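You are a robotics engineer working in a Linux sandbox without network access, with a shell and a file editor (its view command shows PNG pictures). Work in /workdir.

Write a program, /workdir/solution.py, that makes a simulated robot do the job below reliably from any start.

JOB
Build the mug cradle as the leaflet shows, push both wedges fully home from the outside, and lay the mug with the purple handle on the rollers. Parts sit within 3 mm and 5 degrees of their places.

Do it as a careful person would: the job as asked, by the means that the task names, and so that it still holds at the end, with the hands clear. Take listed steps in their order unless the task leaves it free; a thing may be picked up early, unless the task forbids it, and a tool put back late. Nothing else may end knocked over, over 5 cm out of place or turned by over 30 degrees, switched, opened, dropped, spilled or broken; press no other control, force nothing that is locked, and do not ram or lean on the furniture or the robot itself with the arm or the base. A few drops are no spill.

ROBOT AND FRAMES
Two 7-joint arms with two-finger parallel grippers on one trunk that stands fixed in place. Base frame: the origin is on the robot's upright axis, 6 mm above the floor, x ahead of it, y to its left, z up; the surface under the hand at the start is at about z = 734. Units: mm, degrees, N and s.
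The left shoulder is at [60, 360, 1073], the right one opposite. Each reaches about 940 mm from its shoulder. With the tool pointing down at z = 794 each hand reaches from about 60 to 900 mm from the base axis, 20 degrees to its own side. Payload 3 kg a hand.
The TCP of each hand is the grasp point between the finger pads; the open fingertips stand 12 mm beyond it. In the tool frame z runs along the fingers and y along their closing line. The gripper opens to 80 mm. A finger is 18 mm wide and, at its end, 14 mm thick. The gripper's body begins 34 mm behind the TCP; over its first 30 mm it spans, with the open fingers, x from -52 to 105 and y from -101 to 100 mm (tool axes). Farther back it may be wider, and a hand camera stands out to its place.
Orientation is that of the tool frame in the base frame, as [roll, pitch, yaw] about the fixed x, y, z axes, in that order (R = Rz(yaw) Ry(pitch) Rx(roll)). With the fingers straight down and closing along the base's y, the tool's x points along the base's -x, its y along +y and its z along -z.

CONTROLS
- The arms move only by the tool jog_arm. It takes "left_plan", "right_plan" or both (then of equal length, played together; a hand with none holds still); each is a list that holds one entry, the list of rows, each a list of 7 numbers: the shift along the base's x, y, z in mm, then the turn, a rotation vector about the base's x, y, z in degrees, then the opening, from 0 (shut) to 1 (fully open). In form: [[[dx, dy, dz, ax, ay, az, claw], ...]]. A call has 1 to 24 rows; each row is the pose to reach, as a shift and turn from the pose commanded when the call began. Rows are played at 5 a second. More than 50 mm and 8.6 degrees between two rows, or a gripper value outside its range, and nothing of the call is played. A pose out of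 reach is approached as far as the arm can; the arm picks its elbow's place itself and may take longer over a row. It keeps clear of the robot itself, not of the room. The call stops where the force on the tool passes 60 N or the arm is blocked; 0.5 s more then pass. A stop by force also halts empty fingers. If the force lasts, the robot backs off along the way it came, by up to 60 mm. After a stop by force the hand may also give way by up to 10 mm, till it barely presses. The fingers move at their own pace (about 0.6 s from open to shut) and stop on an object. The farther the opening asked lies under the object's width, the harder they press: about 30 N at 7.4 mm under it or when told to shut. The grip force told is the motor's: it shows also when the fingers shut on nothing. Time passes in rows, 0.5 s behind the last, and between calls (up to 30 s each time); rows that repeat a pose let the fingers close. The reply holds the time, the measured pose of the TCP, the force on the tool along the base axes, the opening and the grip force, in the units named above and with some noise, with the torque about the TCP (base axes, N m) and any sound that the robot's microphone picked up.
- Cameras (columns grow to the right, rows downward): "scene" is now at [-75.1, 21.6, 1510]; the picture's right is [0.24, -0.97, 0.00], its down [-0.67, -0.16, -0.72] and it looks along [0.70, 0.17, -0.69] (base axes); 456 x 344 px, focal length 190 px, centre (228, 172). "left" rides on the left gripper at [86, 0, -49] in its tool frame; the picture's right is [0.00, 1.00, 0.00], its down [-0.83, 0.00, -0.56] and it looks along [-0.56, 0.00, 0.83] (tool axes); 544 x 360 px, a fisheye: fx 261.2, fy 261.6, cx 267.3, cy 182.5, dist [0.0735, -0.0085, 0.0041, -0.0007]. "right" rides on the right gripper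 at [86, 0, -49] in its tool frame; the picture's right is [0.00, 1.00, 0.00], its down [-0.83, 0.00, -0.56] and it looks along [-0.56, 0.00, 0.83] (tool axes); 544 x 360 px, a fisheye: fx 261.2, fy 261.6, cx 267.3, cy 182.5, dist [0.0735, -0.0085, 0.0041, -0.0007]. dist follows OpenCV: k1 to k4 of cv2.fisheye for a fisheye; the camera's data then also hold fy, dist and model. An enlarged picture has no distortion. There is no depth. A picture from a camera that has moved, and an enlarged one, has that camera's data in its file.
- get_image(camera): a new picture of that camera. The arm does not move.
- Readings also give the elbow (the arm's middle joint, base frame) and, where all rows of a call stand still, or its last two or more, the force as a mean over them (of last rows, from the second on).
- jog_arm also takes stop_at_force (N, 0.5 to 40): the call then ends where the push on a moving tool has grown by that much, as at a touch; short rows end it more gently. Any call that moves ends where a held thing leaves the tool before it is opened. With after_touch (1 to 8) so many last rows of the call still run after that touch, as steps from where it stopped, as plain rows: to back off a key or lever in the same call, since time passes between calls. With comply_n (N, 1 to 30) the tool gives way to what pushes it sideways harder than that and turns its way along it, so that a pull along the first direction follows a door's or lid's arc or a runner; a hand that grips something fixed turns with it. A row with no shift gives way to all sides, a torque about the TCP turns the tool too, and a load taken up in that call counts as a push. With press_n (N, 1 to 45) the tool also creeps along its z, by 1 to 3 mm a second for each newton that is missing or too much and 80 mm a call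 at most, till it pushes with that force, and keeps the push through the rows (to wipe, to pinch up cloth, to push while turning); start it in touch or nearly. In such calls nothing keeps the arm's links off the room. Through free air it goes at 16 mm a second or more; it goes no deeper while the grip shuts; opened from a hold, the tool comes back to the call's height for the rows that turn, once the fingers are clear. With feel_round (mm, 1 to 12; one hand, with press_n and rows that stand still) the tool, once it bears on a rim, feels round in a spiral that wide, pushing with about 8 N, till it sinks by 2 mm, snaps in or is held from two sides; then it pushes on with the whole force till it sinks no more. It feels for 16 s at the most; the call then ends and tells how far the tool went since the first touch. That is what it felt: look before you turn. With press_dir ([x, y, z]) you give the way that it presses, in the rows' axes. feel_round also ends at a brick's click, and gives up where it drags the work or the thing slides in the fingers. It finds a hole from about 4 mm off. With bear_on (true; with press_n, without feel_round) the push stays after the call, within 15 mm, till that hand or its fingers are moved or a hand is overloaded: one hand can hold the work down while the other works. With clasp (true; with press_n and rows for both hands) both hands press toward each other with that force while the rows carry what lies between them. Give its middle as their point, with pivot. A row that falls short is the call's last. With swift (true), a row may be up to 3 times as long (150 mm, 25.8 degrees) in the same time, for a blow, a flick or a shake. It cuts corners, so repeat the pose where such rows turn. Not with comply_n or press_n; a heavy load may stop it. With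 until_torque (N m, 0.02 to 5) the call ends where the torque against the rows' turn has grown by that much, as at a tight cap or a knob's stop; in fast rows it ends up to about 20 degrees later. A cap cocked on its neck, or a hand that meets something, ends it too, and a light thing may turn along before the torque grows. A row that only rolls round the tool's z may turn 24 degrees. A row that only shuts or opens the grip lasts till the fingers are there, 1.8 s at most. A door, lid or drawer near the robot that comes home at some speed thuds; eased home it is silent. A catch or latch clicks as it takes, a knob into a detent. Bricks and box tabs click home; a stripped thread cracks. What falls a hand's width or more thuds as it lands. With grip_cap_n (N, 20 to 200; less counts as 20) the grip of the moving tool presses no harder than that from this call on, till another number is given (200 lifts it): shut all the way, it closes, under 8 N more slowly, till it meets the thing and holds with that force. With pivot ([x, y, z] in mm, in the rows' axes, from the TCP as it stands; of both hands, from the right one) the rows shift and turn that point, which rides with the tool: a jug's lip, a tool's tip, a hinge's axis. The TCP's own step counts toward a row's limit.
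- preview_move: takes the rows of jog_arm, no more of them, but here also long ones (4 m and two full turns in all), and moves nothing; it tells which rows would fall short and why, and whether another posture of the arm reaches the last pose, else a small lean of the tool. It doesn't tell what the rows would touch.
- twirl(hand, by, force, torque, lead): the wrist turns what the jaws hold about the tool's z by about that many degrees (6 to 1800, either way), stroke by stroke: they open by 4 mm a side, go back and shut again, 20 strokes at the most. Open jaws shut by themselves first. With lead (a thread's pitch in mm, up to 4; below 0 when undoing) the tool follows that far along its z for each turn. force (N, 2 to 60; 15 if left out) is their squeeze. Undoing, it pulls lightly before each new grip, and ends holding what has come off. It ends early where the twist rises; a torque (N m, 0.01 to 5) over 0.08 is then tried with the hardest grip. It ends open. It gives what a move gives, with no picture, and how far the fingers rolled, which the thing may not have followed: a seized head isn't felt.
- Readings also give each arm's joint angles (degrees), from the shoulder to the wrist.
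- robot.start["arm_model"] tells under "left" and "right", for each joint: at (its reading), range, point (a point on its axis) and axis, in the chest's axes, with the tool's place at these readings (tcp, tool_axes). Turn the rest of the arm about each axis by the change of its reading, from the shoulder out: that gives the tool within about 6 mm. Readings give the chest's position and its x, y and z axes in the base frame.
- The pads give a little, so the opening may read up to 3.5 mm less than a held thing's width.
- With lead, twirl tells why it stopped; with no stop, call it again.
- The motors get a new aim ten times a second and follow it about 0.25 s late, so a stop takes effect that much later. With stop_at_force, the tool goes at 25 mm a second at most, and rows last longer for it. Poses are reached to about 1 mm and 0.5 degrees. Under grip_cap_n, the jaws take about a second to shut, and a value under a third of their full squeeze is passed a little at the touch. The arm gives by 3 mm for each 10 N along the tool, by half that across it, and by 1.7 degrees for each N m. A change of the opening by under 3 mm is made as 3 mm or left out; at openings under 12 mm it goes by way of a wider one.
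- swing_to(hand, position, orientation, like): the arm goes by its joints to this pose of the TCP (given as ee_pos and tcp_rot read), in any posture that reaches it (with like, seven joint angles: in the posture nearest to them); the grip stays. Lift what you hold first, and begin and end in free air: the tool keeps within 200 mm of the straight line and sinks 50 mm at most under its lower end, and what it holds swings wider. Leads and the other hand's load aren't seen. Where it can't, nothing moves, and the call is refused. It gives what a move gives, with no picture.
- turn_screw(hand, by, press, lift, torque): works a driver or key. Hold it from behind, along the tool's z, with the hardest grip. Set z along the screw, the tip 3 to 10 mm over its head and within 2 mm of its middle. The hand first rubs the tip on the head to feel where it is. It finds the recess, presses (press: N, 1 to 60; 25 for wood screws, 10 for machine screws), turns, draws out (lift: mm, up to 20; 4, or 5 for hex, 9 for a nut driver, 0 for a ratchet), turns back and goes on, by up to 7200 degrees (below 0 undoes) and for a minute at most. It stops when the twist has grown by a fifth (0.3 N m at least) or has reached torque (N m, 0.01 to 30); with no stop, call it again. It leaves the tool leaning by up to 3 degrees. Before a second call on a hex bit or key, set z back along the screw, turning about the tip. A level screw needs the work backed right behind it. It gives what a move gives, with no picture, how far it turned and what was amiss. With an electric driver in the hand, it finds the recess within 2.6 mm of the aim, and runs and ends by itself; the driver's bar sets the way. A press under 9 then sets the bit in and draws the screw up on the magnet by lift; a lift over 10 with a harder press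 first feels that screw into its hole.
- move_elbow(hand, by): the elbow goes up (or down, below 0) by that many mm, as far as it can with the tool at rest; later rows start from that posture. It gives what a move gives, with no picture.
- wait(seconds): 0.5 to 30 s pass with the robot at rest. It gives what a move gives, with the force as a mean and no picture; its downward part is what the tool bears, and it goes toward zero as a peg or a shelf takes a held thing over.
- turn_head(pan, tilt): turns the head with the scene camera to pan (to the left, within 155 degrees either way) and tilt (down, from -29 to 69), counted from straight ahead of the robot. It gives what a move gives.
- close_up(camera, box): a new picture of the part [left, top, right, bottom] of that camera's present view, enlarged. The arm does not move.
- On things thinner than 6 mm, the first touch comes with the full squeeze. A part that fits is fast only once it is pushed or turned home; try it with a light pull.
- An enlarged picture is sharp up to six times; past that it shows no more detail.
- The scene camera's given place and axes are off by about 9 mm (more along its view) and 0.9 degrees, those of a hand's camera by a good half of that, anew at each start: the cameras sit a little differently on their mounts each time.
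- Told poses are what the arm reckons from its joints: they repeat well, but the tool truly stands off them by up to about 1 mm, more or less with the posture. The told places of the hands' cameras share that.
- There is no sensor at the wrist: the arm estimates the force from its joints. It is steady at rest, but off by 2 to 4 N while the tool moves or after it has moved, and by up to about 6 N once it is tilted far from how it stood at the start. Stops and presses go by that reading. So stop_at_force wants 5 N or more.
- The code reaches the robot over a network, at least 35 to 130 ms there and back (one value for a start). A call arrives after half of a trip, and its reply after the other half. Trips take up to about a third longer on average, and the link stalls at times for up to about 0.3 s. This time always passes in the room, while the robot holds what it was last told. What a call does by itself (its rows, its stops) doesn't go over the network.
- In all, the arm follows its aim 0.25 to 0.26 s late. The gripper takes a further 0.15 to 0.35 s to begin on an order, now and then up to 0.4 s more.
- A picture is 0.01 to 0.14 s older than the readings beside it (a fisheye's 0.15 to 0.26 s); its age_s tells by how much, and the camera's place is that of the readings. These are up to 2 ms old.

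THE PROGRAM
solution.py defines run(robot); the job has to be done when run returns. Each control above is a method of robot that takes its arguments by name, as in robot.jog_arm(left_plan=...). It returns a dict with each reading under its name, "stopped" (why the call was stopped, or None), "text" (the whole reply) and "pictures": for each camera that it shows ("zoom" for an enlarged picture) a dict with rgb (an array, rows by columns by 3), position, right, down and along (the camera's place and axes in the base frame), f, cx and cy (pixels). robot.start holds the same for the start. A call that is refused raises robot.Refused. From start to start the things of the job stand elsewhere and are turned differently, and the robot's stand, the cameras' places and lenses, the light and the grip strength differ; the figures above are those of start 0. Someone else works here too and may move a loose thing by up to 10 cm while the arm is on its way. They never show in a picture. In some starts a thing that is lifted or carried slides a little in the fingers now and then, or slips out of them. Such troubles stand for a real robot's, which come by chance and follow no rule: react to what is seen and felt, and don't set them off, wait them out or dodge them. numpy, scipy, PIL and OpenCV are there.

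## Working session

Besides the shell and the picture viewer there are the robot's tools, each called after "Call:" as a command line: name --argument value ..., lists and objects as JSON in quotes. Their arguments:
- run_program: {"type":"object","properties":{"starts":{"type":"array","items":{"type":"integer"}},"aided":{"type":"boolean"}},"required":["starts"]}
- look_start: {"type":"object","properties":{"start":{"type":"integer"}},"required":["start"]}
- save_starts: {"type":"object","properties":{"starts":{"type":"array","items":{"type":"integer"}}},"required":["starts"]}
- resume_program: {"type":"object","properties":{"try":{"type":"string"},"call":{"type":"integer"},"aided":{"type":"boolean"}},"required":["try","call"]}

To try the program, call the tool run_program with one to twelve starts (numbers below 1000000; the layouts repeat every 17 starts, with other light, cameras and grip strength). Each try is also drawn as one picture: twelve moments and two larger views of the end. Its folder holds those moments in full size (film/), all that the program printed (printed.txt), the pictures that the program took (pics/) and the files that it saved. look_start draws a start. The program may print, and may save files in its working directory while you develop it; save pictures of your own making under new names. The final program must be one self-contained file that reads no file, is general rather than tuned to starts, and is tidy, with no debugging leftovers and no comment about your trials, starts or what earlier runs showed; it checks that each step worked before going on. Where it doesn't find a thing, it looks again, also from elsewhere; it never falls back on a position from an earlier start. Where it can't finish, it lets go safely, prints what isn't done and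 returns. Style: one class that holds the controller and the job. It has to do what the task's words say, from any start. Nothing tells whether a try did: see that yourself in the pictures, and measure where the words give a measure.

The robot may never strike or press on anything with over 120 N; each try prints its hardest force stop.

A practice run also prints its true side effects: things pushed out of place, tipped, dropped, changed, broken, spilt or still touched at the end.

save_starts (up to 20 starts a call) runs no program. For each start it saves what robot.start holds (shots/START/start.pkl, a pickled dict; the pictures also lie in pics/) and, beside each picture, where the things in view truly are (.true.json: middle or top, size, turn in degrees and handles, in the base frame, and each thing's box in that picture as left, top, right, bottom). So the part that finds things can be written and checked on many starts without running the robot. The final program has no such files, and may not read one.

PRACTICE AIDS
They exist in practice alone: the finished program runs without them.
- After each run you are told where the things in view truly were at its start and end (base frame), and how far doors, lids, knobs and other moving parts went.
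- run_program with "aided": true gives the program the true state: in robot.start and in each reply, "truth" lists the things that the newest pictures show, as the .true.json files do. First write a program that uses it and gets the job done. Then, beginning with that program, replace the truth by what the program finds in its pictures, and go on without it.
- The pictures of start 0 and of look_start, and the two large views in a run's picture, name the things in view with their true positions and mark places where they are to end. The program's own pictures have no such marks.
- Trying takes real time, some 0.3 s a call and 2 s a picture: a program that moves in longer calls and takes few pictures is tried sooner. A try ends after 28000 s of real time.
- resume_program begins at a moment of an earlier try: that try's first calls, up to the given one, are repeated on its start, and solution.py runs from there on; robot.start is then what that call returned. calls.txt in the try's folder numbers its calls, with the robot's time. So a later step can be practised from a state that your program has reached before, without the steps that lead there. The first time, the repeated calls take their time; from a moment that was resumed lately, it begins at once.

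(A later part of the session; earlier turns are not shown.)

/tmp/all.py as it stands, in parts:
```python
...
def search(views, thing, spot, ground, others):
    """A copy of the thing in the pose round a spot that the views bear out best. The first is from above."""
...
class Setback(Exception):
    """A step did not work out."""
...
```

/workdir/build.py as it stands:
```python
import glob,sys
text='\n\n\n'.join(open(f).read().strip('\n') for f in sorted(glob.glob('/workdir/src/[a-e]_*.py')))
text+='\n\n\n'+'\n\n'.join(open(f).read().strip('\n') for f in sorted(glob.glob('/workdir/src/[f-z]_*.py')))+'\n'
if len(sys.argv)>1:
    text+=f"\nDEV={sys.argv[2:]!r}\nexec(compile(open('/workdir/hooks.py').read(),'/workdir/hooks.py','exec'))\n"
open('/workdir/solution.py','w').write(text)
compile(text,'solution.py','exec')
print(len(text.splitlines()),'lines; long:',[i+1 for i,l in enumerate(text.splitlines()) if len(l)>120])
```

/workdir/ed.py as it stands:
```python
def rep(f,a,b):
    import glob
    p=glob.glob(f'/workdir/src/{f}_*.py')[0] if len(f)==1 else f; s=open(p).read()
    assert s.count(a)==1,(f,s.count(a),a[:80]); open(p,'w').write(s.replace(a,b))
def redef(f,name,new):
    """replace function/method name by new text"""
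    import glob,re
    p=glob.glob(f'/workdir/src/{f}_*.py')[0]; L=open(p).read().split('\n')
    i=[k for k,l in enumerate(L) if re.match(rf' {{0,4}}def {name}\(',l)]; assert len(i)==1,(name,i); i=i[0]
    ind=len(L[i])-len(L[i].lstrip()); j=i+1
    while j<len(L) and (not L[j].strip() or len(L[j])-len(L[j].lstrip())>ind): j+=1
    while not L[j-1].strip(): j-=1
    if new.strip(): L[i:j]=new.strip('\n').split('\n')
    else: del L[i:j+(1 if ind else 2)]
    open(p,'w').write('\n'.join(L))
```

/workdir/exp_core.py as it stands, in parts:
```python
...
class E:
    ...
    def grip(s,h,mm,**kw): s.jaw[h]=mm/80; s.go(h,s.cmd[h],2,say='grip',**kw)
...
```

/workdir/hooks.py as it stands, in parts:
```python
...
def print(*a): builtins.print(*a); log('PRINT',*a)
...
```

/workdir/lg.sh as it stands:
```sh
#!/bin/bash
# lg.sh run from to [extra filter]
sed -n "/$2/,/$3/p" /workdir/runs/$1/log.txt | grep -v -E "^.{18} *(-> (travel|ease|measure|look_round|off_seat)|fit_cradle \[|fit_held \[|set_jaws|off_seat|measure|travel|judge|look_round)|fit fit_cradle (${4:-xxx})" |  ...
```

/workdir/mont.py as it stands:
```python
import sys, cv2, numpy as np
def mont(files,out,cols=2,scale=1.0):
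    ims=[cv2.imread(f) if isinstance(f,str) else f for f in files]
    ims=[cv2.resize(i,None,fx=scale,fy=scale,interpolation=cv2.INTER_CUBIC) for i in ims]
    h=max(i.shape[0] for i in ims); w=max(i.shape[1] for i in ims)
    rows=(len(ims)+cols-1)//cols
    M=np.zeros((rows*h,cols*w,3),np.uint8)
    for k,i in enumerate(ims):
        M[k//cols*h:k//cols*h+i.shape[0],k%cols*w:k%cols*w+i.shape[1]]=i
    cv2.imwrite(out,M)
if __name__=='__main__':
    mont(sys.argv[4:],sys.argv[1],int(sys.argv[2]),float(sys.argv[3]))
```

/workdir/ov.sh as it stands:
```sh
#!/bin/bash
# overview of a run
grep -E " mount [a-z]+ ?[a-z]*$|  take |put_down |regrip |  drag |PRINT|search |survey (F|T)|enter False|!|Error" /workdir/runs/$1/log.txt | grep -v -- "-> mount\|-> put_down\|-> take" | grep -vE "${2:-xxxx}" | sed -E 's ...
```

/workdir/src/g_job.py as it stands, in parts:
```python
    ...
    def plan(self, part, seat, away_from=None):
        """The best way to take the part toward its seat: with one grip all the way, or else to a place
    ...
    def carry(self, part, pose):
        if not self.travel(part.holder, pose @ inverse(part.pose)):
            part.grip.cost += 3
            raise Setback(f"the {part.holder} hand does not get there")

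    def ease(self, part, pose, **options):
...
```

View /tmp/m.jpg

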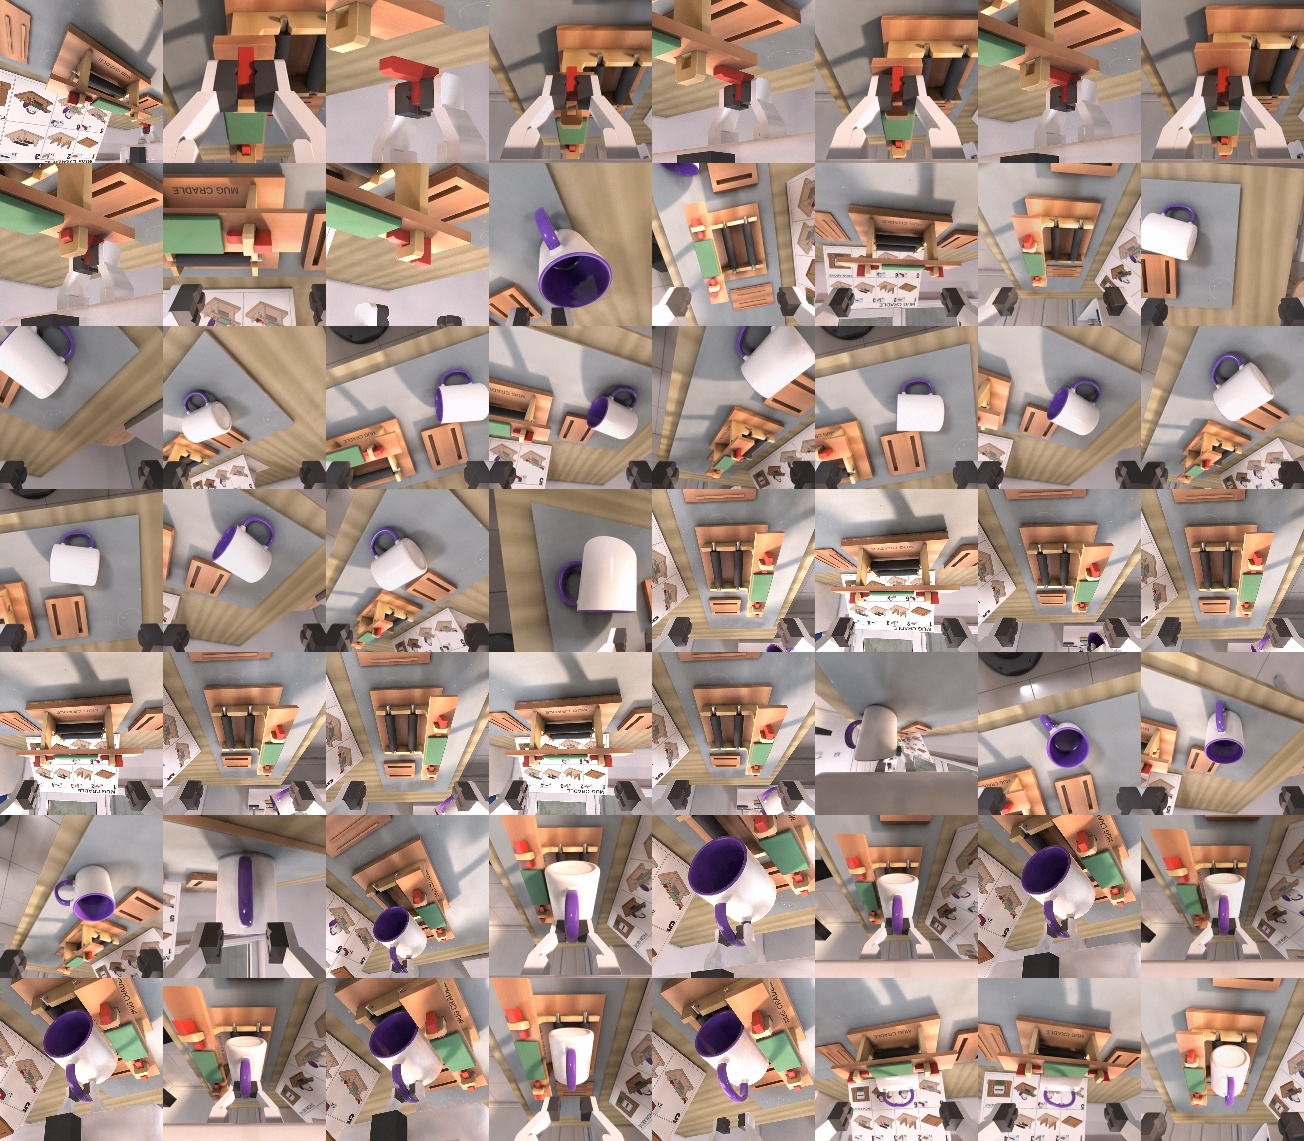

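```bash
cd /workdir && python3 - <<'E'
from ed import *
rep('g','''            part.grip.cost += 3
            raise Setback(f"the {part.holder} hand does not get there")''','''            part.grip.cost += 3
            part.plan.retries = 0
            raise Setback(f"the {part.holder} hand does not get there")''')
E
python3 lint.py; python3 build.py dev
```

```text
UNDEF side top
UNDEF a top
unused: ['__init__']
1810 lines; long: []
```

Call:
run_program --starts '[306,307,308,311,312,313]' --aided true

```text
start 306: the program ran to its end; ended at 1221 s after 637 calls; force stops 0; side effects: none; picture: runs/038_start306/film.png
truly, at the start (base frame, mm): cradle cheek middle [757.0, 303.0, 810.0], turned -86.0 degrees; rubber roller middle [788.0, -86.0, 762.0], turned 4.0 degrees; locking wedge middle [627.0, 324.0, 756.0], turned -119.0 degrees; cradle cheek middle [761.0, 245.0, 810.0], turned -86.0 degrees; rubber roller middle [792.0, -138.0, 762.0], turned 4.0 degrees; locking wedge middle [598.0, 203.0, 756.0], turned -76.0 degrees; hand rest middle [621.0, 66.0, 753.0], turned -84.0 degrees; blank mug with a purple handle middle [668.0, 436.0, 793.0], turned 4.0 degrees; roller rest middle [790.0, -112.0, 750.0], turned -86.0 degrees; cradle parts board middle [720.0, 72.0, 740.0], turned -86.0 degrees; cradle base middle [756.0, 75.0, 756.0], turned -86.0 degrees; slotted block middle [773.0, 275.0, 754.0], turned -86.0 degrees
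truly, at the end (base frame, mm): cradle cheek middle [749.0, 137.0, 812.0], turned -86.0 degrees; rubber roller middle [796.0, 77.0, 783.0], turned 94.0 degrees; locking wedge middle [704.0, 9.0, 865.0], turned -86.0 degrees; cradle cheek middle [758.0, 12.0, 812.0], turned -86.0 degrees; rubber roller middle [741.0, 74.0, 783.0], turned 94.0 degrees; locking wedge middle [695.0, 135.0, 865.0], turned 93.0 degrees; hand rest middle [699.0, 72.0, 853.0], turned -86.0 degrees; blank mug with a purple handle middle [769.0, 75.0, 847.0], turned 0.0 degrees
right cheek: the cheek has slipped out of the fingers
right wedge: the wedge has slipped out of the fingers
right wedge: the wedge has slipped out of the fingers
mug: the mug cannot be made out in the fingers
mug: the mug cannot be made out in the fingers
mug: the mug cannot be made out in the fingers
mug: the mug has slipped out of the fingers
The cradle is built and the mug lies on it.
clock 1220.4 calls 637 real 1333

start 307: the program ran to its end; ended at 488 s after 331 calls; force stops 0; side effects: none; picture: runs/038_start307/film.png
truly, at the start (base frame, mm): cradle cheek middle [774.0, 284.0, 810.0], turned -88.0 degrees; rubber roller middle [792.0, -83.0, 761.0], turned 2.0 degrees; locking wedge middle [617.0, 295.0, 756.0], turned 179.0 degrees; cradle cheek middle [776.0, 225.0, 810.0], turned -88.0 degrees; rubber roller middle [807.0, -143.0, 761.0], turned -177.0 degrees; locking wedge middle [562.0, -24.0, 752.0], turned -157.0 degrees; hand rest middle [630.0, 61.0, 753.0], turned -86.0 degrees; blank mug with a purple handle middle [699.0, 390.0, 793.0], turned -115.0 degrees; slotted block middle [790.0, 255.0, 753.0], turned -88.0 degrees; roller rest middle [793.0, -113.0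, 749.0], turned -88.0 degrees; cradle parts board middle [730.0, 64.0, 739.0], turned -88.0 degrees; cradle base middle [765.0, 65.0, 755.0], turned -88.0 degrees
truly, at the end (base frame, mm): cradle cheek middle [761.0, 128.0, 812.0], turned -88.0 degrees; rubber roller middle [805.0, 66.0, 783.0], turned 92.0 degrees; locking wedge middle [706.0, 125.0, 865.0], turned 92.0 degrees; cradle cheek middle [765.0, 2.0, 812.0], turned -88.0 degrees; rubber roller middle [750.0, 64.0, 783.0], turned -88.0 degrees; locking wedge middle [710.0, 1.0, 865.0], turned -88.0 degrees; hand rest middle [708.0, 63.0, 853.0], turned -88.0 degrees; blank mug with a purple handle middle [778.0, 66.0, 847.0], turned -172.0 degrees
The cradle is built and the mug lies on it.
clock 487.8 calls 331 real 564

start 308: the program ran to its end; ended at 837 s after 519 calls; force stops 0; side effects: none; picture: runs/038_start308/film.png
truly, at the start (base frame, mm): cradle cheek middle [803.0, 157.0, 820.0], turned -92.0 degrees; rubber roller middle [795.0, -210.0, 771.0], turned -2.0 degrees; locking wedge middle [557.0, -90.0, 747.0], turned 62.0 degrees; cradle cheek middle [800.0, 98.0, 820.0], turned -92.0 degrees; rubber roller middle [794.0, -264.0, 771.0], turned -2.0 degrees; locking wedge middle [815.0, -330.0, 765.0], turned -105.0 degrees; hand rest middle [644.0, -54.0, 762.0], turned -90.0 degrees; blank mug with a purple handle middle [711.0, 299.0, 803.0], turned -114.0 degrees; slotted block middle [816.0, 127.0, 763.0], turned -92.0 degrees; roller rest middle [795.0, -237.0, 758.0], turned -92.0 degrees
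truly, at the end (base frame, mm): cradle cheek middle [779.0, 5.0, 822.0], turned -92.0 degrees; rubber roller middle [820.0, -60.0, 792.0], turned 88.0 degrees; locking wedge middle [723.0, 6.0, 876.0], turned 88.0 degrees; cradle cheek middle [776.0, -123.0, 822.0], turned -92.0 degrees; rubber roller middle [765.0, -58.0, 792.0], turned 89.0 degrees; locking wedge middle [720.0, -121.0, 876.0], turned -92.0 degrees; hand rest middle [722.0, -57.0, 864.0], turned -91.0 degrees; blank mug with a purple handle middle [792.0, -59.0, 858.0], turned -29.0 degrees
left wedge: the wedge has slipped out of the fingers
left wedge: the wedge has slipped out of the fingers
left wedge: the wedge is no longer where it was
The cradle is built and the mug lies on it.
clock 836.8 calls 519 real 848

start 311: the program ran to its end; ended at 606 s after 413 calls; force stops 0; side effects: none; picture: runs/038_start311/film.png
truly, at the start (base frame, mm): cradle cheek middle [763.0, 202.0, 811.0], turned -89.0 degrees; rubber roller middle [771.0, -158.0, 764.0], turned 1.0 degrees; locking wedge middle [534.0, 97.0, 747.0], turned 80.0 degrees; cradle cheek middle [764.0, 146.0, 811.0], turned -89.0 degrees; rubber roller middle [772.0, -214.0, 764.0], turned 1.0 degrees; locking wedge middle [662.0, -222.0, 759.0], turned -3.0 degrees; hand rest middle [612.0, -12.0, 756.0], turned -87.0 degrees; blank mug with a purple handle middle [692.0, 341.0, 794.0], turned 71.0 degrees; slotted block middle [777.0, 174.0, 756.0], turned -89.0 degrees; roller rest middle [772.0, -186.0, 752.0], turned -89.0 degrees; cradle parts board middle [712.0, -11.0, 743.0], turned -89.0 degrees; cradle base middle [748.0, -11.0, 758.0], turned -89.0 degrees
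truly, at the end (base frame, mm): cradle cheek middle [745.0, 50.0, 813.0], turned -89.0 degrees; rubber roller middle [787.0, -10.0, 784.0], turned 91.0 degrees; locking wedge middle [692.0, 48.0, 863.0], turned 91.0 degrees; cradle cheek middle [747.0, -71.0, 813.0], turned -89.0 degrees; rubber roller middle [733.0, -11.0, 784.0], turned 91.0 degrees; locking wedge middle [695.0, -71.0, 863.0], turned -89.0 degrees; hand rest middle [693.0, -11.0, 852.0], turned -89.0 degrees; blank mug with a purple handle middle [760.0, -10.0, 846.0], turned -12.0 degrees
The cradle is built and the mug lies on it.
clock 605.5 calls 413 real 677

start 312: the program ran to its end; ended at 543 s after 360 calls; force stops 0; side effects: none; picture: runs/038_start312/film.png
truly, at the start (base frame, mm): cradle cheek middle [818.0, 291.0, 805.0], turned -89.0 degrees; rubber roller middle [827.0, -88.0, 758.0], turned 1.0 degrees; locking wedge middle [629.0, 216.0, 752.0], turned 77.0 degrees; cradle cheek middle [818.0, 234.0, 805.0], turned -89.0 degrees; rubber roller middle [827.0, -143.0, 758.0], turned 1.0 degrees; locking wedge middle [663.0, -112.0, 752.0], turned -63.0 degrees; hand rest middle [667.0, 67.0, 749.0], turned -87.0 degrees; blank mug with a purple handle middle [679.0, 381.0, 788.0], turned -57.0 degrees; slotted block middle [833.0, 263.0, 750.0], turned -89.0 degrees; roller rest middle [827.0, -115.0, 745.0], turned -89.0 degrees; cradle parts board middle [768.0, 68.0, 736.0], turned -89.0 degrees; cradle base middle [804.0, 68.0, 751.0], turned -89.0 degrees
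truly, at the end (base frame, mm): cradle cheek middle [801.0, 130.0, 807.0], turned -89.0 degrees; rubber roller middle [844.0, 70.0, 778.0], turned 91.0 degrees; locking wedge middle [747.0, 129.0, 859.0], turned 91.0 degrees; cradle cheek middle [802.0, 7.0, 807.0], turned -89.0 degrees; rubber roller middle [789.0, 67.0, 778.0], turned 91.0 degrees; locking wedge middle [748.0, 7.0, 859.0], turned -90.0 degrees; hand rest middle [747.0, 68.0, 847.0], turned -89.0 degrees; blank mug with a purple handle middle [816.0, 69.0, 842.0], turned 0.0 degrees
The cradle is built and the mug lies on it.
clock 542.5 calls 360 real 610

start 313: the program ran to its end; ended at 535 s after 348 calls; force stops 0; side effects: none; picture: runs/038_start313/film.png
truly, at the start (base frame, mm): cradle cheek middle [849.0, 218.0, 805.0], turned -96.0 degrees; rubber roller middle [812.0, -167.0, 757.0], turned -6.0 degrees; locking wedge middle [723.0, 236.0, 752.0], turned -67.0 degrees; cradle cheek middle [843.0, 162.0, 805.0], turned -96.0 degrees; rubber roller middle [806.0, -226.0, 757.0], turned -6.0 degrees; locking wedge middle [682.0, -278.0, 752.0], turned -76.0 degrees; hand rest middle [669.0, -50.0, 749.0], turned -94.0 degrees; blank mug with a purple handle middle [792.0, 341.0, 788.0], turned 169.0 degrees; slotted block middle [860.0, 188.0, 750.0], turned -96.0 degrees
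truly, at the end (base frame, mm): cradle cheek middle [812.0, 55.0, 807.0], turned -96.0 degrees; rubber roller middle [847.0, -10.0, 778.0], turned 84.0 degrees; locking wedge middle [759.0, 60.0, 858.0], turned 84.0 degrees; cradle cheek middle [800.0, -66.0, 807.0], turned -96.0 degrees; rubber roller middle [793.0, -4.0, 778.0], turned 84.0 degrees; locking wedge middle [746.0, -60.0, 858.0], turned -96.0 degrees; hand rest middle [753.0, 0.0, 846.0], turned -96.0 degrees; blank mug with a purple handle middle [820.0, -7.0, 840.0], turned -14.0 degrees
The cradle is built and the mug lies on it.
clock 534.6 calls 348 real 604
```

```bash
cd /workdir && ./ov.sh 038_start306 "search 0.[789]" ; grep -n "push_home wedge" runs/038_start306/log.txt
```

```text
69 mount right cheek
69 take left cheek ns
78 ! {'stopped in row 11 (left hand)': 'the held thing left the tool; the commanded pose is now the '}
78 PRINT right cheek: the cheek has slipped out of the fingers
84 -> survey True
90 search 0.69 cheek <[765.4 30.6 769. ] x-15 z[-0.27, -0.96, 0.0]> sup 0.80/238 |err [ 0.8 0.6 -0.9] yaw -136.0 tilt 90
90 take left cheek ns
119 mount left cheek
119 take left cheek ns
141 ! {'stopped in row 3 (left hand)': 'the force on the tool changed by as much as was asked; the c'}
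144 -> enter False
157 mount rear roller
157 take right roller ns
190 mount front roller
190 take right roller ns
221 mount hand rest
221 take left hand rest ns
232 put_down hand rest <[583. 23.4 759.5] x-146 z[0.0, -0.0, -1.0]>
243 take left hand rest ns
250 put_down hand rest <[588.3 -56.5 759.5] x-146 z[0.0, -0.0, -1.0]>
255 ! {'stopped in row 2 (left hand)': 'the force on the tool changed by as much as was asked; the c'}
265 take left hand rest ns
293 mount right wedge
293 take left wedge ns
300 ! {'stopped in row 4 (left hand)': 'the held thing left the tool; the commanded pose is now the '}
300 PRINT right wedge: the wedge has slipped out of the fingers
308 -> survey True
314 take left wedge ns
322 ! {'heard': 'thud', 'stopped in row 6 (left hand)': 'the held thing left the tool; the commanded pose is now the '}
322 PRINT right wedge: the wedge has slipped out of the fingers
329 -> survey True
335 take left wedge ns
376 mount left wedge
376 take left wedge ns
413 mount mug
413 take left mug ns
420 put_down mug <[616.9 7.5 745.6] x124 >
433 take right mug ns
452 PRINT mug: the mug cannot be made out in the fingers
462 -> survey True
473 PRINT mug: the mug cannot be made out in the fingers
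483 -> survey True
494 PRINT mug: the mug cannot be made out in the fingers
504 -> survey True
504 put_down mug <[ 649.8 -150.6 745.7] x124 >
506 ! {'stopped in row 15 (right hand)': 'the held thing left the tool; the commanded pose is now the '}
506 PRINT mug: the mug has slipped out of the fingers
515 -> survey True
521 search 0.22 mug <[593.3 -74.5 789.3] x3 z[-0.06, 1.0, -0.0]> sup 0.25/59 |err [ 32.9 174.8 -165.1] yaw 63.0 tilt 102
531 search 0.44 mug <[ 772.3 -15.2 1008.9] x-15 z[-0.14, -0.03, 0.99]> sup 0.64/30 |err [178.7 166. 38.2] yaw -3.0 tilt 95
537 search 0.30 mug <[721.5 -23.3 806.9] x-87 z[1.0, 0.06, -0.01]> sup 0.50/89 |err [-262.9 -61. -77.7] yaw -85.0 tilt 0
543 search 0.19 mug <[602.6 -81.8 783.1] x-163 z[-0.63, 0.77, 0.11]> sup 0.18/53 |err [ -29.4 180.9 -165. ] yaw 115.0 tilt 99
553 search 0.24 mug <[ 538.3 -322.7 780.4] x4 z[-0.07, 1.0, -0.0]> sup 0.31/107 |err [ 1. 55.5 -164.6] yaw 103.0 tilt 100
559 search 0.25 mug <[495.3 -94. 779. ] x-174 z[0.05, -1.0, 0.01]> sup 0.29/70 |err [ -88.9 37.6 -174.2] yaw 111.0 tilt 95
565 search 0.19 mug <[ 545.5 -133.8 792.4] x-30 z[-0.5, -0.87, -0.01]> sup 0.18/87 |err [ 23.9 107.2 -138.9] yaw 103.0 tilt 96
566 ! {'heard': 'thud'}
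571 search 0.62 mug <[ 705.4 -161.4 785.8] x-72 z[-0.96, -0.3, -0.01]> sup 0.75/253 |err [-1.3 7.1 -9.1] yaw 107.0 tilt 90
571 take left mug ns
579 put_down mug <[616.9 7.5 745.6] x124 >
594 take right mug ns
635 -> survey True
636 PRINT The cradle is built and the mug lies on it.
1383: 364  545.0   590       push_home wedge right wedge
1524: 405  616.1   658       push_home wedge left wedge
```

```bash
cd /workdir && W=200 ./lg.sh 038_start306 "push_home wedge left" "mount mug" "base|cheek|roller|hand"; python3 - <<'E'
import re,glob,numpy as np
out=[]
for f in sorted(glob.glob('/workdir/runs/0[23]*_start*/log.txt')):
    if int(f[14:17])<26: continue
    L=open(f).read(); k=re.findall(r' k ([\d.]+)',L)
    if not k: continue
    k=float(k[-1]); L=L.split('\n')
    for i,l in enumerate(L):
        if ' push_home wedge' in l:
            j=next((j for j in range(i,i+25) if re.search(r'set_jaws \w+ 0$',L[j])),None)
            if j: out.append((round(float(re.search(r'open ([\d.]+)',L[j+1]+L[j+2]).group(1))-22.2*k,1),f[14:-8]))
out.sort(); print(len(out),np.percentile([o[0] for o in out],[0,10,50,90]),out[-8:])
E
```

```text
405 push_home wedge left wedge
406 play left 17 [-0.03, -0.05, 0.47] [-0.23, -0.12, 0.19] F [0.4, -0.7, 0.3] open 62.5 j [10 32 10]
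407 play left 2 [0.17, 0.35, -0.07] [-0.13, -0.11, 0.09] F [0.3, -0.7, 0.9] open 62.5 j [10 32 10]
408 play left 2 [-0.13, 0.05, -0.07] [-0.13, -0.11, 0.09] F [-1.3, -0.5, 0.5] open 62.5 j [10 35 9]
409 play left 3 [0.01, -0.47, 0.25] [0.21, -0.06, 0.17] F [-0.8, -0.1, 2.0] open 21.5 j [10 35 9]
410 play left 3 [0.01, -0.33, 0.18] [0.15, -0.04, 0.12] F [-0.8, -0.1, 1.1] open 61.8 j [10 35 9]
411 play left 4 [0.37, 0.05, 0.13] [0.04, 0.3, 0.19] F [-1.2, -0.3, -0.4] open 61.8 j [10 31 10]
413 fit_cradle wedge <[703.9 4.4 854.5] x94 z[-0.0, -0.0, 1.0]> sup 0.00/0 |err [-0.5 0.3 -0.4] yaw -86.0 tilt 0 d [-0. 0.4 0. 0. 0. -0. ] 
413 fit_cradle wedge <[696. 137.5 854.4] x-86 z[-0.0, -0.0, 1.0]> sup 0.97/116 |err [ 0.3 -0.4 -0.5] yaw 94.0 tilt 0 d [-0. -0. -0.4 0. -0. -0.1] 
413 holds left wedge 0.5
413 -> holds True cpu 0.0
413 -> insert None cpu 3.6
413 -> advance None cpu 3.9
413 -> mount None cpu 3.9
413 mount mug
68 [-1.4  -1.1  -0.8  -0.67] [(-0.7, '038_start312'), (-0.6, '036_start210'), (-0.6, '036_start210'), (-0.5, '026_start10'), (-0.5, '031_start6'), (-0.5, '031_start6'), (-0.5, '033_start207'), (-0.4, '031_start15')]
```

```bash
cd /workdir && grep -E "search .* hand rest|recheck hand rest <|held . err" runs/038_start306/log.txt | awk '$1<270 && ($1>220 || $1<70)' | sed -E 's/^ *([0-9]+) +[0-9.]+ +[0-9]+ +/\1 /; s/  +/ /g' | cut -c1-170; W=170 ./lg.sh 038_start306 "take right mug" "cannot be made" "base|cheek|roller|hand|wedge" | head -42; ls runs/038_start306/ov | grep -i "search_handrest.jpg"
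```

```text
45 search 0.77 hand rest <[621.5 66.2 754.3] x-174 z[0.02, 0.0, -1.0]> sup 0.93/299 |err [ 0.7 0.3 -5.6] yaw -84.0 tilt 0 cpu 6
227 fit recheck hand rest <[620.7 66.2 755.2] x-174 z[0.01, 0.0, -1.0]> sup 0.93/155 |err [-0.2 0.2 -4.8] yaw -84.0 tilt 0 d [ 0.8 0. -0.9 -0. 0.4 0. ] 
232 held 1 err [ 0.4 0.9 -5.4] yaw -84.0 tilt 0 d [-0.1 0.3 -0.4 0.1 0.6 -0. ] from grip [-0.1 0.3 -0.4 0.1 0.6 -0. ]
234 held 1 err [ 0.4 0.3 -4.5] yaw -57.0 tilt 0 d [-0.1 -0.4 -0.3 0.1 0.1 -0. ] from grip [-0.2 -0. -0.7 0.2 0.7 -0. ]
243 search 0.74 hand rest <[583.7 23.3 754.6] x-146 z[0.01, 0.01, -1.0]> sup 0.84/287 |err [ 0.7 0.4 -5.4] yaw -56.0 tilt 0 cpu 9
245 fit recheck hand rest <[583.9 23. 754.7] x-146 z[0.0, 0.01, -1.0]> sup 0.86/145 |err [ 0.9 -0. -5.2] yaw -56.0 tilt 0 d [ 0. -0.4 -0.2 -0. 0.3 -0.1] 
250 held 1 err [-0.2 0.5 -4.6] yaw -56.0 tilt 0 d [ 0. 0.3 -0.9 0.2 0.2 0.1] from grip [ 0. 0.3 -0.9 0.2 0.2 0.1]
254 held 1 err [ 0.5 0.5 -5.1] yaw -56.0 tilt 0 d [-0.1 -0.1 -0.2 -0.1 0.1 0. ] from grip [-0.1 0.2 -1.1 0.2 0.3 0.1]
265 search 0.75 hand rest <[589.7 -57.1 746.2] x34 z[0.01, 0.01, 1.0]> sup 0.89/390 |err [ 0.8 -0.1 0.2] yaw -56.0 tilt 0 cpu 5
268 fit recheck hand rest <[589.5 -56.7 746.2] x34 z[0.0, 0.0, 1.0]> sup 0.85/181 |err [0.5 0.3 0.2] yaw -56.0 tilt 0 d [ 0. 0.5 0.2 -0. -0.3 0.1] 
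433 take right mug ns
433 park left
434 play left 11 [-0.2, -0.3, 0.17] [0.07, -0.27, -0.2] F [-0.8, -1.5, -0.2] open 79.8 j [-21 -25 0]
435 play right 21 [0.17, -0.33, -0.48] [0.16, 0.16, -0.02] F [-3.0, -0.1, 0.6] open 26.8 j [32 54 33]
436 play right 2 [0.37, 0.17, -0.02] [-0.29, 0.07, -0.05] F [-2.4, -0.4, 0.5] open 26.8 j [33 57 32]
436 recheck right mug
437 fit recheck mug <[615.8 7.8 746.1] x124 z[0.0, -0.0, 1.0]> sup 0.98/255 |err [0.4 0. 0.3] yaw -56.0 tilt 0 d [-0.2 0.4 0.1 -0.1 0.2 -0. ] 
438 play right 2 [0.41, 0.07, -0.04] [-0.14, 0.19, -0.06] F [-3.2, -0.2, 0.2] open 26.8 j [31 58 32]
439 play right 2 [-0.2, -0.13, -0.31] [-0.13, -0.27, -0.07] F [-3.4, -0.1, 2.1] open 26.8 j [29 59 31]
440 play right 3 [-0.14, -0.09, -0.12] [-0.13, -0.14, -0.03] F [-3.6, -0.1, 2.0] open 12.8 j [30 59 31]
440 insert plan(right,180,cost 3.7,place <[616.1 8.3 745.9] x124 z[0.0, -0.0, 1.0]>)
441 play right 19 [-0.43, 0.61, 1.03] [-0.03, -0.3, 0.15] F [-1.5, 1.2, 0.2] open 12.5 j [-28 69 68]
441 approach mug mug <[0. 0. 0.] x0 z[0.0, 0.0, 1.0]>
441 carry mug <[766.4 122.5 874. ] x0 z[0.07, -1.0, 0.0]>
442 play right 7 [0.5, -0.17, -0.63] [0.06, -0.15, 0.0] F [1.5, 1.0, -2.2] open 12.5 j [-33 62 80]
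443 play right 8 [-0.49, 0.03, -1.03] [0.29, -0.0, 0.19] F [0.5, -0.2, -3.8] open 12.5 j [-6 66 63]
444 play right 4 [0.21, 0.03, 0.51] [0.29, -0.0, 0.19] F [1.4, -0.1, -2.5] open 12.2 j [-6 71 62]
444 face left arr(172, 3) 65 35 350
445 play left 10 [0.72, 0.16, -0.09] [-0.08, 0.17, -0.08] F [-0.7, -0.5, 0.9] open 79.8 j [-2 12 8]
446 watch_held mug {'left': 1, 'right': -1}
448 held FAILED mug 2
448 carry mug <[766.7 123.1 858.1] x0 z[0.06, -1.0, 0.0]>
449 play right 2 [0.35, 0.12, -0.07] [0.21, -0.0, 0.13] F [0.2, 2.2, -1.5] open 12.2 j [-6 70 62]
450 play right 2 [-0.38, -0.32, -0.4] [0.29, -0.01, -0.23] F [0.3, 0.6, -1.8] open 12.2 j [-6 72 61]
452 held FAILED mug 2
452 PRINT mug: the mug cannot be made out in the fingers
594 take right mug ns
594 park left
595 play left 11 [-0.9, 0.0, 0.07] [-0.19, -0.12, -0.0] F [-0.4, -1.6, 0.9] open 80.0 j [-144 42 125]
597 play right 14 [-0.68, 0.17, 0.36] [0.13, 0.26, -0.43] F [-2.1, -1.4, 2.2] open 27.5 j [-74 -54 123]
597 park right
598 play right 14 [-0.3, 0.0, 0.17] [-0.0, -0.0, 0.0] F [-0.1, -0.4, 0.1] open 27.5 j [-23 -25 1]
599 play right 14 [-0.28, -0.03, 0.06] [0.11, 0.16, -0.13] F [-2.3, -0.4, 0.8] open 27.5 j [-73 -54 123]
599 recheck right mug
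600 fit recheck mug <[619.5 7.1 746. ] x158 z[-0.0, -0.0, 1.0]> sup 0.86/206 |err [ 0.1 -0.2 0.2] yaw -22.0 tilt 0 d [0. 0.7 0.1 0.1 0.3 0.1] 
601 play right 2 [0.28, -0.15, 0.31] [-0.08, -0.25, -0.18] F [-3.6, 1.6, 0.7] open 27.5 j [-78 -58 125]
602 play right 2 [-0.44, 0.41, -0.3] [-0.08, -0.25, -0.08] F [-1.7, 1.2, 0.1] open 27.5 j [-82 -60 128]
603 play right 3 [-0.51, 0.18, -0.01] [-0.34, -0.14, -0.14] F [-2.8, 0.4, 1.2] open 12.8 j [-82 -60 128]
603 insert plan(right,195,cost 7.3,place <[619.8 7.7 745.9] x158 z[0.0, -0.0, 1.0]>)
604 play right 19 [-0.1, -0.04, 1.25] [0.31, -0.05, -0.0] F [-0.2, -0.7, -3.0] open 12.8 j [-131 -54 143]
604 approach mug mug <[0. 0. 0.] x0 z[0.0, 0.0, 1.0]>
604 carry mug <[765. 123.3 874.1] x0 z[0.07, -1.0, 0.0]>
0045_search_handrest.jpg
0243_search_handrest.jpg
0265_search_handrest.jpg
```

```bash
cd /workdir && cat > pic.py <<'E'
import glob,os,sys
def zooms(run):
    d=f'/workdir/runs/{run}'; calls=[l.split() for l in open(d+'/calls.txt') if l[0].isdigit()]
    zs=[int(c[0]) for c in calls if c[3]=='close_up']; ps=sorted(glob.glob(d+'/pics/*_zoom.png'),key=lambda f:int(os.path.basename(f).split('_')[0]))
    return dict(zip(zs[::-1],ps[::-1]))
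if __name__=='__main__':
    z=zooms(sys.argv[1]); print(*[z[n] for a in sys.argv[2:] for n in range(int(a.split('-')[0]),int(a.split('-')[-1])+1) if n in z])
E
python3 mont.py /tmp/m.jpg 4 0.6 $(python3 pic.py 038_start306 39-45 446-448 500-521)
```

```text
(no output)
```

View /tmp/m.jpg

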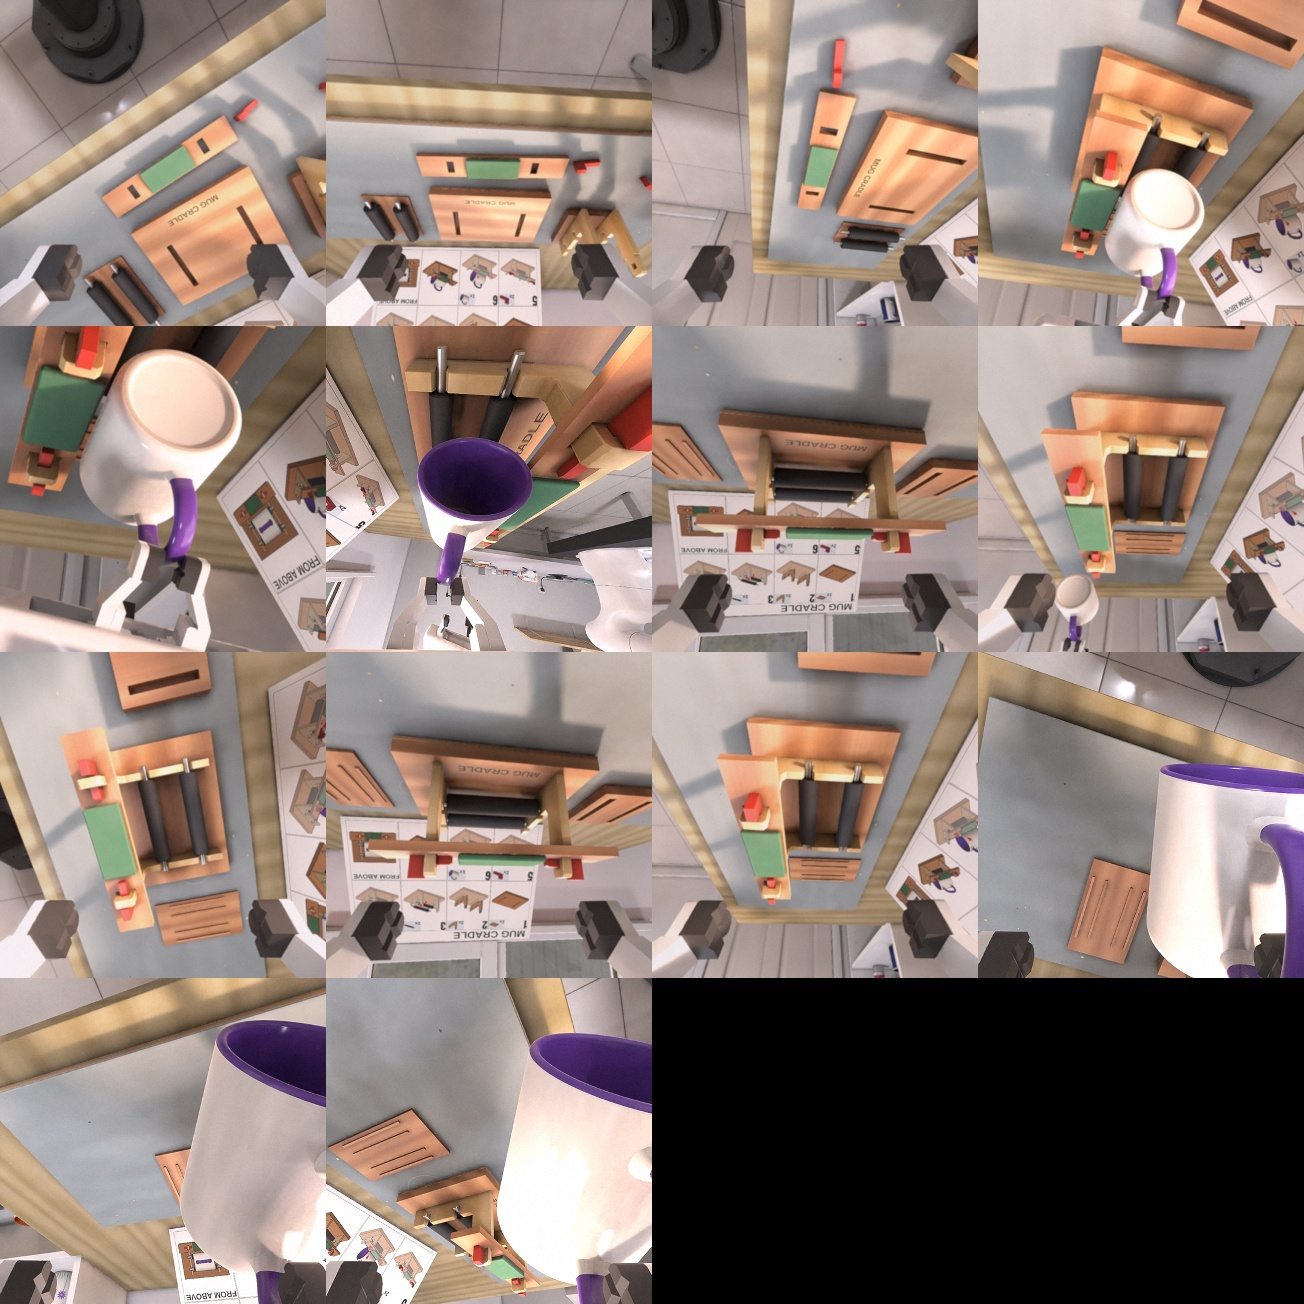

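```bash
cd /workdir && awk '($1>=504 && $1<=507) || $1==635' runs/038_start306/log.txt | grep -E "play|fit_cradle [a-z]|carry" | sed -E 's/^ *([0-9]+) +[0-9.]+ +[0-9]+ +/\1 /; s/  +/ /g' | cut -c1-170; grep "fit_cradle wedge <\[69" runs/038_start306/log.txt | awk '$1>413' | sed -E 's/^ *([0-9]+) +[0-9.]+ +[0-9]+ +/\1 /; s/  +/ /g' | cut -c1-130; python3 - <<'E'
import re,glob,numpy as np,collections
H=collections.defaultdict(list)
for f in sorted(glob.glob('/workdir/runs/03*_start*/log.txt')):
    L=open(f).read()
    if 'is built' not in L: continue
    L=L[L.rindex('  survey'):]
    for m in re.finditer(r'fit fit_cradle ([a-z ]+) <.*sup ([\d.]+)/(\d+) \|err \[(.*?)\]',L): H[m.group(1)].append([float(m.group(2)),int(m.group(3)),*np.abs(np.array(m.group(4).split(),float))])
for k,v in H.items(): print(k,len(v),np.round(np.percentile(v,[0,5,50,95,100],axis=0).T,2).tolist())
E
```

```text
504 fit fit_cradle base <[755.6 75.3 764.9] x4 z[-0.0, 0.0, 1.0]> sup 0.83/282 |err [-0.3 0.3 -0.7] yaw -86.0 tilt 0 d [-0.1 -0.2 -0. -0. -0. -0. ] 
504 fit fit_cradle cheek <[772.2 13.5 765. ] x4 z[-0.0, -0.0, 1.0]> sup 0.83/150 |err [-0.6 0.5 -0.4] yaw -86.0 tilt 0 d [ 0.2 0.1 0.1 0.1 -0. 0.1] 
504 fit fit_cradle cheek <[763.5 138.4 765.1] x4 z[-0.0, -0.0, 1.0]> sup 0.91/179 |err [-0.3 0.3 -0.3] yaw -86.0 tilt 0 d [-0.1 0.2 0. -0. -0.1 -0. ] 
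504 fit fit_cradle roller <[795.5 77.5 782. ] x94 z[-0.0, 0.0, 1.0]> sup 0.86/128 |err [-0.5 0.5 -1. ] yaw 94.0 tilt 11 d [-0.3 0.1 -0. -0. -0.1 0. ] 
504 fit fit_cradle roller <[740.7 74.2 782.4] x94 z[-0.0, 0.0, 1.0]> sup 0.90/162 |err [-0.3 0.2 -0.6] yaw 94.0 tilt 11 d [ 0.2 0.1 0.6 -0. -0. -0.1] 
504 fit fit_cradle hand rest <[698.1 71.6 845.1] x4 z[-0.0, -0.0, 1.0]> sup 0.96/493 |err [-0.9 0.6 -0.9] yaw -86.0 tilt 0 d [-0.7 0.9 0.8 0.2 0.1 0.5] 
504 fit fit_cradle wedge <[703.1 4.4 854.5] x94 z[0.0, 0.0, 1.0]> sup 0.80/47 |err [-1.2 0.4 -0.4] yaw -86.0 tilt 0 d [ 0.3 0.4 -0. 0.2 0.3 -0.2] 
504 fit fit_cradle wedge <[694.1 137.7 854.5] x-86 z[-0.0, -0.0, 1.0]> sup 0.52/38 |err [-0.6 -2.3 -0.4] yaw 93.0 tilt 0 d [-0.1 -0. 0.3 -0.3 -0.2 0.1] 
504 carry mug <[612. -94.1 818.9] x-81 z[0.56, -0.83, -0.0]>
505 play right 8 [0.11, -0.15, 0.68] [-0.18, -0.25, -0.21] F [0.1, -1.1, -2.4] open 12.2 j [-47 67 73]
507 play right 18 [-0.1, -2.1, -1.83] [0.19, -0.12, 0.1] F [-0.9, -0.3, -3.2] open 0.0 j [-50 -28 28]
635 fit fit_cradle base <[756.3 74.9 765. ] x4 z[-0.0, -0.0, 1.0]> sup 0.42/127 |err [ 0.3 -0.1 -0.7] yaw -86.0 tilt 0 d [-0.1 -0.1 -0. -0. -0. -0.1] 
635 fit fit_cradle cheek <[772.8 13.2 765. ] x4 z[0.0, -0.0, 1.0]> sup 0.82/108 |err [ 0.2 0.2 -0.4] yaw -86.0 tilt 0 d [-0.1 0.2 0.1 0.2 0. -0.1] 
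635 fit fit_cradle cheek <[764.3 138.1 765.2] x4 z[-0.0, 0.0, 1.0]> sup 0.86/158 |err [ 0.6 0.2 -0.2] yaw -86.0 tilt 0 d [-0.1 0. 0. -0. 0.2 0. ] 
635 fit fit_cradle roller <[796. 77.4 782. ] x94 z[-0.0, 0.0, 1.0]> sup 0.57/8 |err [-0. 0.4 -1. ] yaw 94.0 tilt 10 d [ 0.1 0. 0. -0. -0.2 -0. ] 
635 fit fit_cradle roller <[741.4 73.9 782. ] x94 z[0.0, -0.0, 1.0]> sup 0.59/54 |err [ 0.4 -0.1 -1. ] yaw 94.0 tilt 9 d [ 0.2 -0.1 0. 0. 0. -0.1] 
635 fit fit_cradle hand rest <[699.4 71.5 845. ] x4 z[-0.0, -0.0, 1.0]> sup 0.92/485 |err [ 0.3 -0.6 -1. ] yaw -86.0 tilt 0 d [ 0.1 -0.1 0.2 0.2 -0.1 0.1] 
635 fit fit_cradle wedge <[703.8 4. 854.3] x94 z[-0.0, 0.0, 1.0]> sup 0.88/59 |err [-0.5 -0. -0.6] yaw -86.0 tilt 0 d [-0.2 0.1 -0.2 -0.1 -0.1 0. ] 
635 fit fit_cradle wedge <[694.4 138.2 854.6] x-86 z[-0.0, 0.0, 1.0]> sup 0.51/42 |err [-0.3 -1.8 -0.3] yaw 93.0 tilt 0 d [-0.5 -0.5 0. 0.1 -0.1 0.2] 
635 fit fit_cradle mug <[765.3 122.4 826.3] x-172 z[0.08, -1.0, -0.0]> sup 0.83/261 |err [-0.2 0.3 0.1] yaw 0.0 tilt 90 d [-0.1 0. -0.1 0.2 0.3 0. ] 
446 fit fit_cradle wedge <[696.2 138.1 854.7] x-86 z[-0.0, -0.0, 1.0]> sup 0.80/20 |err [ 0.6 0.2 -0.2] yaw 94.0 tilt 0 d [-0.2 -0
462 fit fit_cradle wedge <[695.5 138. 854.5] x-86 z[-0.0, -0.0, 1.0]> sup 0.89/68 |err [-0.2 0.1 -0.4] yaw 94.0 tilt 0 d [ 0.2 0.1
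467 fit fit_cradle wedge <[695.7 136.9 854.6] x-86 z[-0.0, 0.0, 1.0]> sup 0.84/21 |err [ 1.1 -0. -0.3] yaw 94.0 tilt 0 d [-0.3 -0.
483 fit fit_cradle wedge <[694.5 138. 854.5] x-86 z[-0.0, -0.0, 1.0]> sup 0.53/40 |err [-0.1 -2. -0.4] yaw 93.0 tilt 0 d [ 0.2 -0.
488 fit fit_cradle wedge <[695. 137.8 854.2] x-86 z[-0.01, -0.0, 1.0]> sup 0.65/17 |err [ 0.2 -2.2 -0.7] yaw 93.0 tilt 0 d [ 0. -0
504 fit fit_cradle wedge <[694.1 137.7 854.5] x-86 z[-0.0, -0.0, 1.0]> sup 0.52/38 |err [-0.6 -2.3 -0.4] yaw 93.0 tilt 0 d [-0.1 -
515 fit fit_cradle wedge <[694.5 138.3 854.4] x-86 z[-0.0, -0.0, 1.0]> sup 0.57/42 |err [-0.2 -1.6 -0.5] yaw 93.0 tilt 0 d [-0.3 -
609 fit fit_cradle wedge <[695.5 137.3 854.7] x-86 z[-0.0, -0.0, 1.0]> sup 0.54/14 |err [ 0.8 -2.6 -0.1] yaw 93.0 tilt 0 d [-0. -0
616 fit fit_cradle wedge <[694.9 137.8 854.4] x-86 z[-0.0, -0.0, 1.0]> sup 0.64/38 |err [ 0.2 -2.2 -0.5] yaw 93.0 tilt 0 d [ 0.3 0
619 fit fit_cradle wedge <[694.8 137.7 854.5] x-86 z[-0.0, -0.0, 1.0]> sup 0.58/38 |err [ 0. -2.2 -0.4] yaw 93.0 tilt 0 d [-0.3 -0
623 fit fit_cradle wedge <[694.7 137.8 854.5] x-86 z[-0.0, -0.0, 1.0]> sup 0.65/43 |err [-0. -2.2 -0.4] yaw 93.0 tilt 0 d [ 0.2 -0
627 fit fit_cradle wedge <[694.5 137.7 854.6] x-86 z[-0.0, -0.0, 1.0]> sup 0.57/38 |err [-0.2 -2.3 -0.3] yaw 93.0 tilt 0 d [ 0.4 -
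635 fit fit_cradle wedge <[694.4 138.2 854.6] x-86 z[-0.0, 0.0, 1.0]> sup 0.51/42 |err [-0.3 -1.8 -0.3] yaw 93.0 tilt 0 d [-0.5 -0
base 23 [[0.41, 0.42, 0.54, 0.76, 0.84], [109.0, 118.0, 151.0, 199.8, 222.0], [0.0, 0.1, 0.3, 0.9, 1.2], [0.0, 0.0, 0.4, 1.47, 1.6], [0.1, 0.11, 0.6, 1.5, 1.5]]
cheek 46 [[0.8, 0.81, 0.86, 0.92, 0.92], [77.0, 82.5, 129.0, 178.75, 183.0], [0.0, 0.02, 0.4, 1.15, 1.5], [0.0, 0.0, 0.45, 1.38, 1.6], [0.0, 0.12, 0.65, 1.65, 2.0]]
roller 46 [[0.43, 0.5, 0.75, 0.91, 0.92], [6.0, 8.0, 28.5, 75.75, 80.0], [0.0, 0.0, 0.45, 1.2, 1.5], [0.0, 0.02, 0.6, 1.85, 2.2], [0.0, 0.1, 0.8, 1.95, 2.1]]
hand rest 23 [[0.87, 0.89, 0.92, 0.94, 0.96], [430.0, 430.5, 454.0, 499.2, 505.0], [0.0, 0.0, 0.4, 0.89, 1.1], [0.0, 0.0, 0.4, 1.09, 1.1], [0.1, 0.2, 0.6, 1.74, 1.9]]
wedge 46 [[0.51, 0.8, 0.94, 0.99, 1.0], [42.0, 46.0, 63.5, 78.75, 87.0], [0.0, 0.02, 0.3, 0.98, 1.5], [0.0, 0.0, 0.4, 1.5, 1.9], [0.0, 0.0, 0.4, 1.05, 1.5]]
mug 23 [[0.76, 0.83, 0.89, 0.94, 0.95], [236.0, 243.2, 279.0, 373.4, 388.0], [0.0, 0.1, 0.3, 1.18, 1.3], [0.1, 0.1, 0.5, 0.98, 1.9], [0.1, 0.1, 0.4, 0.9, 1.1]]
```

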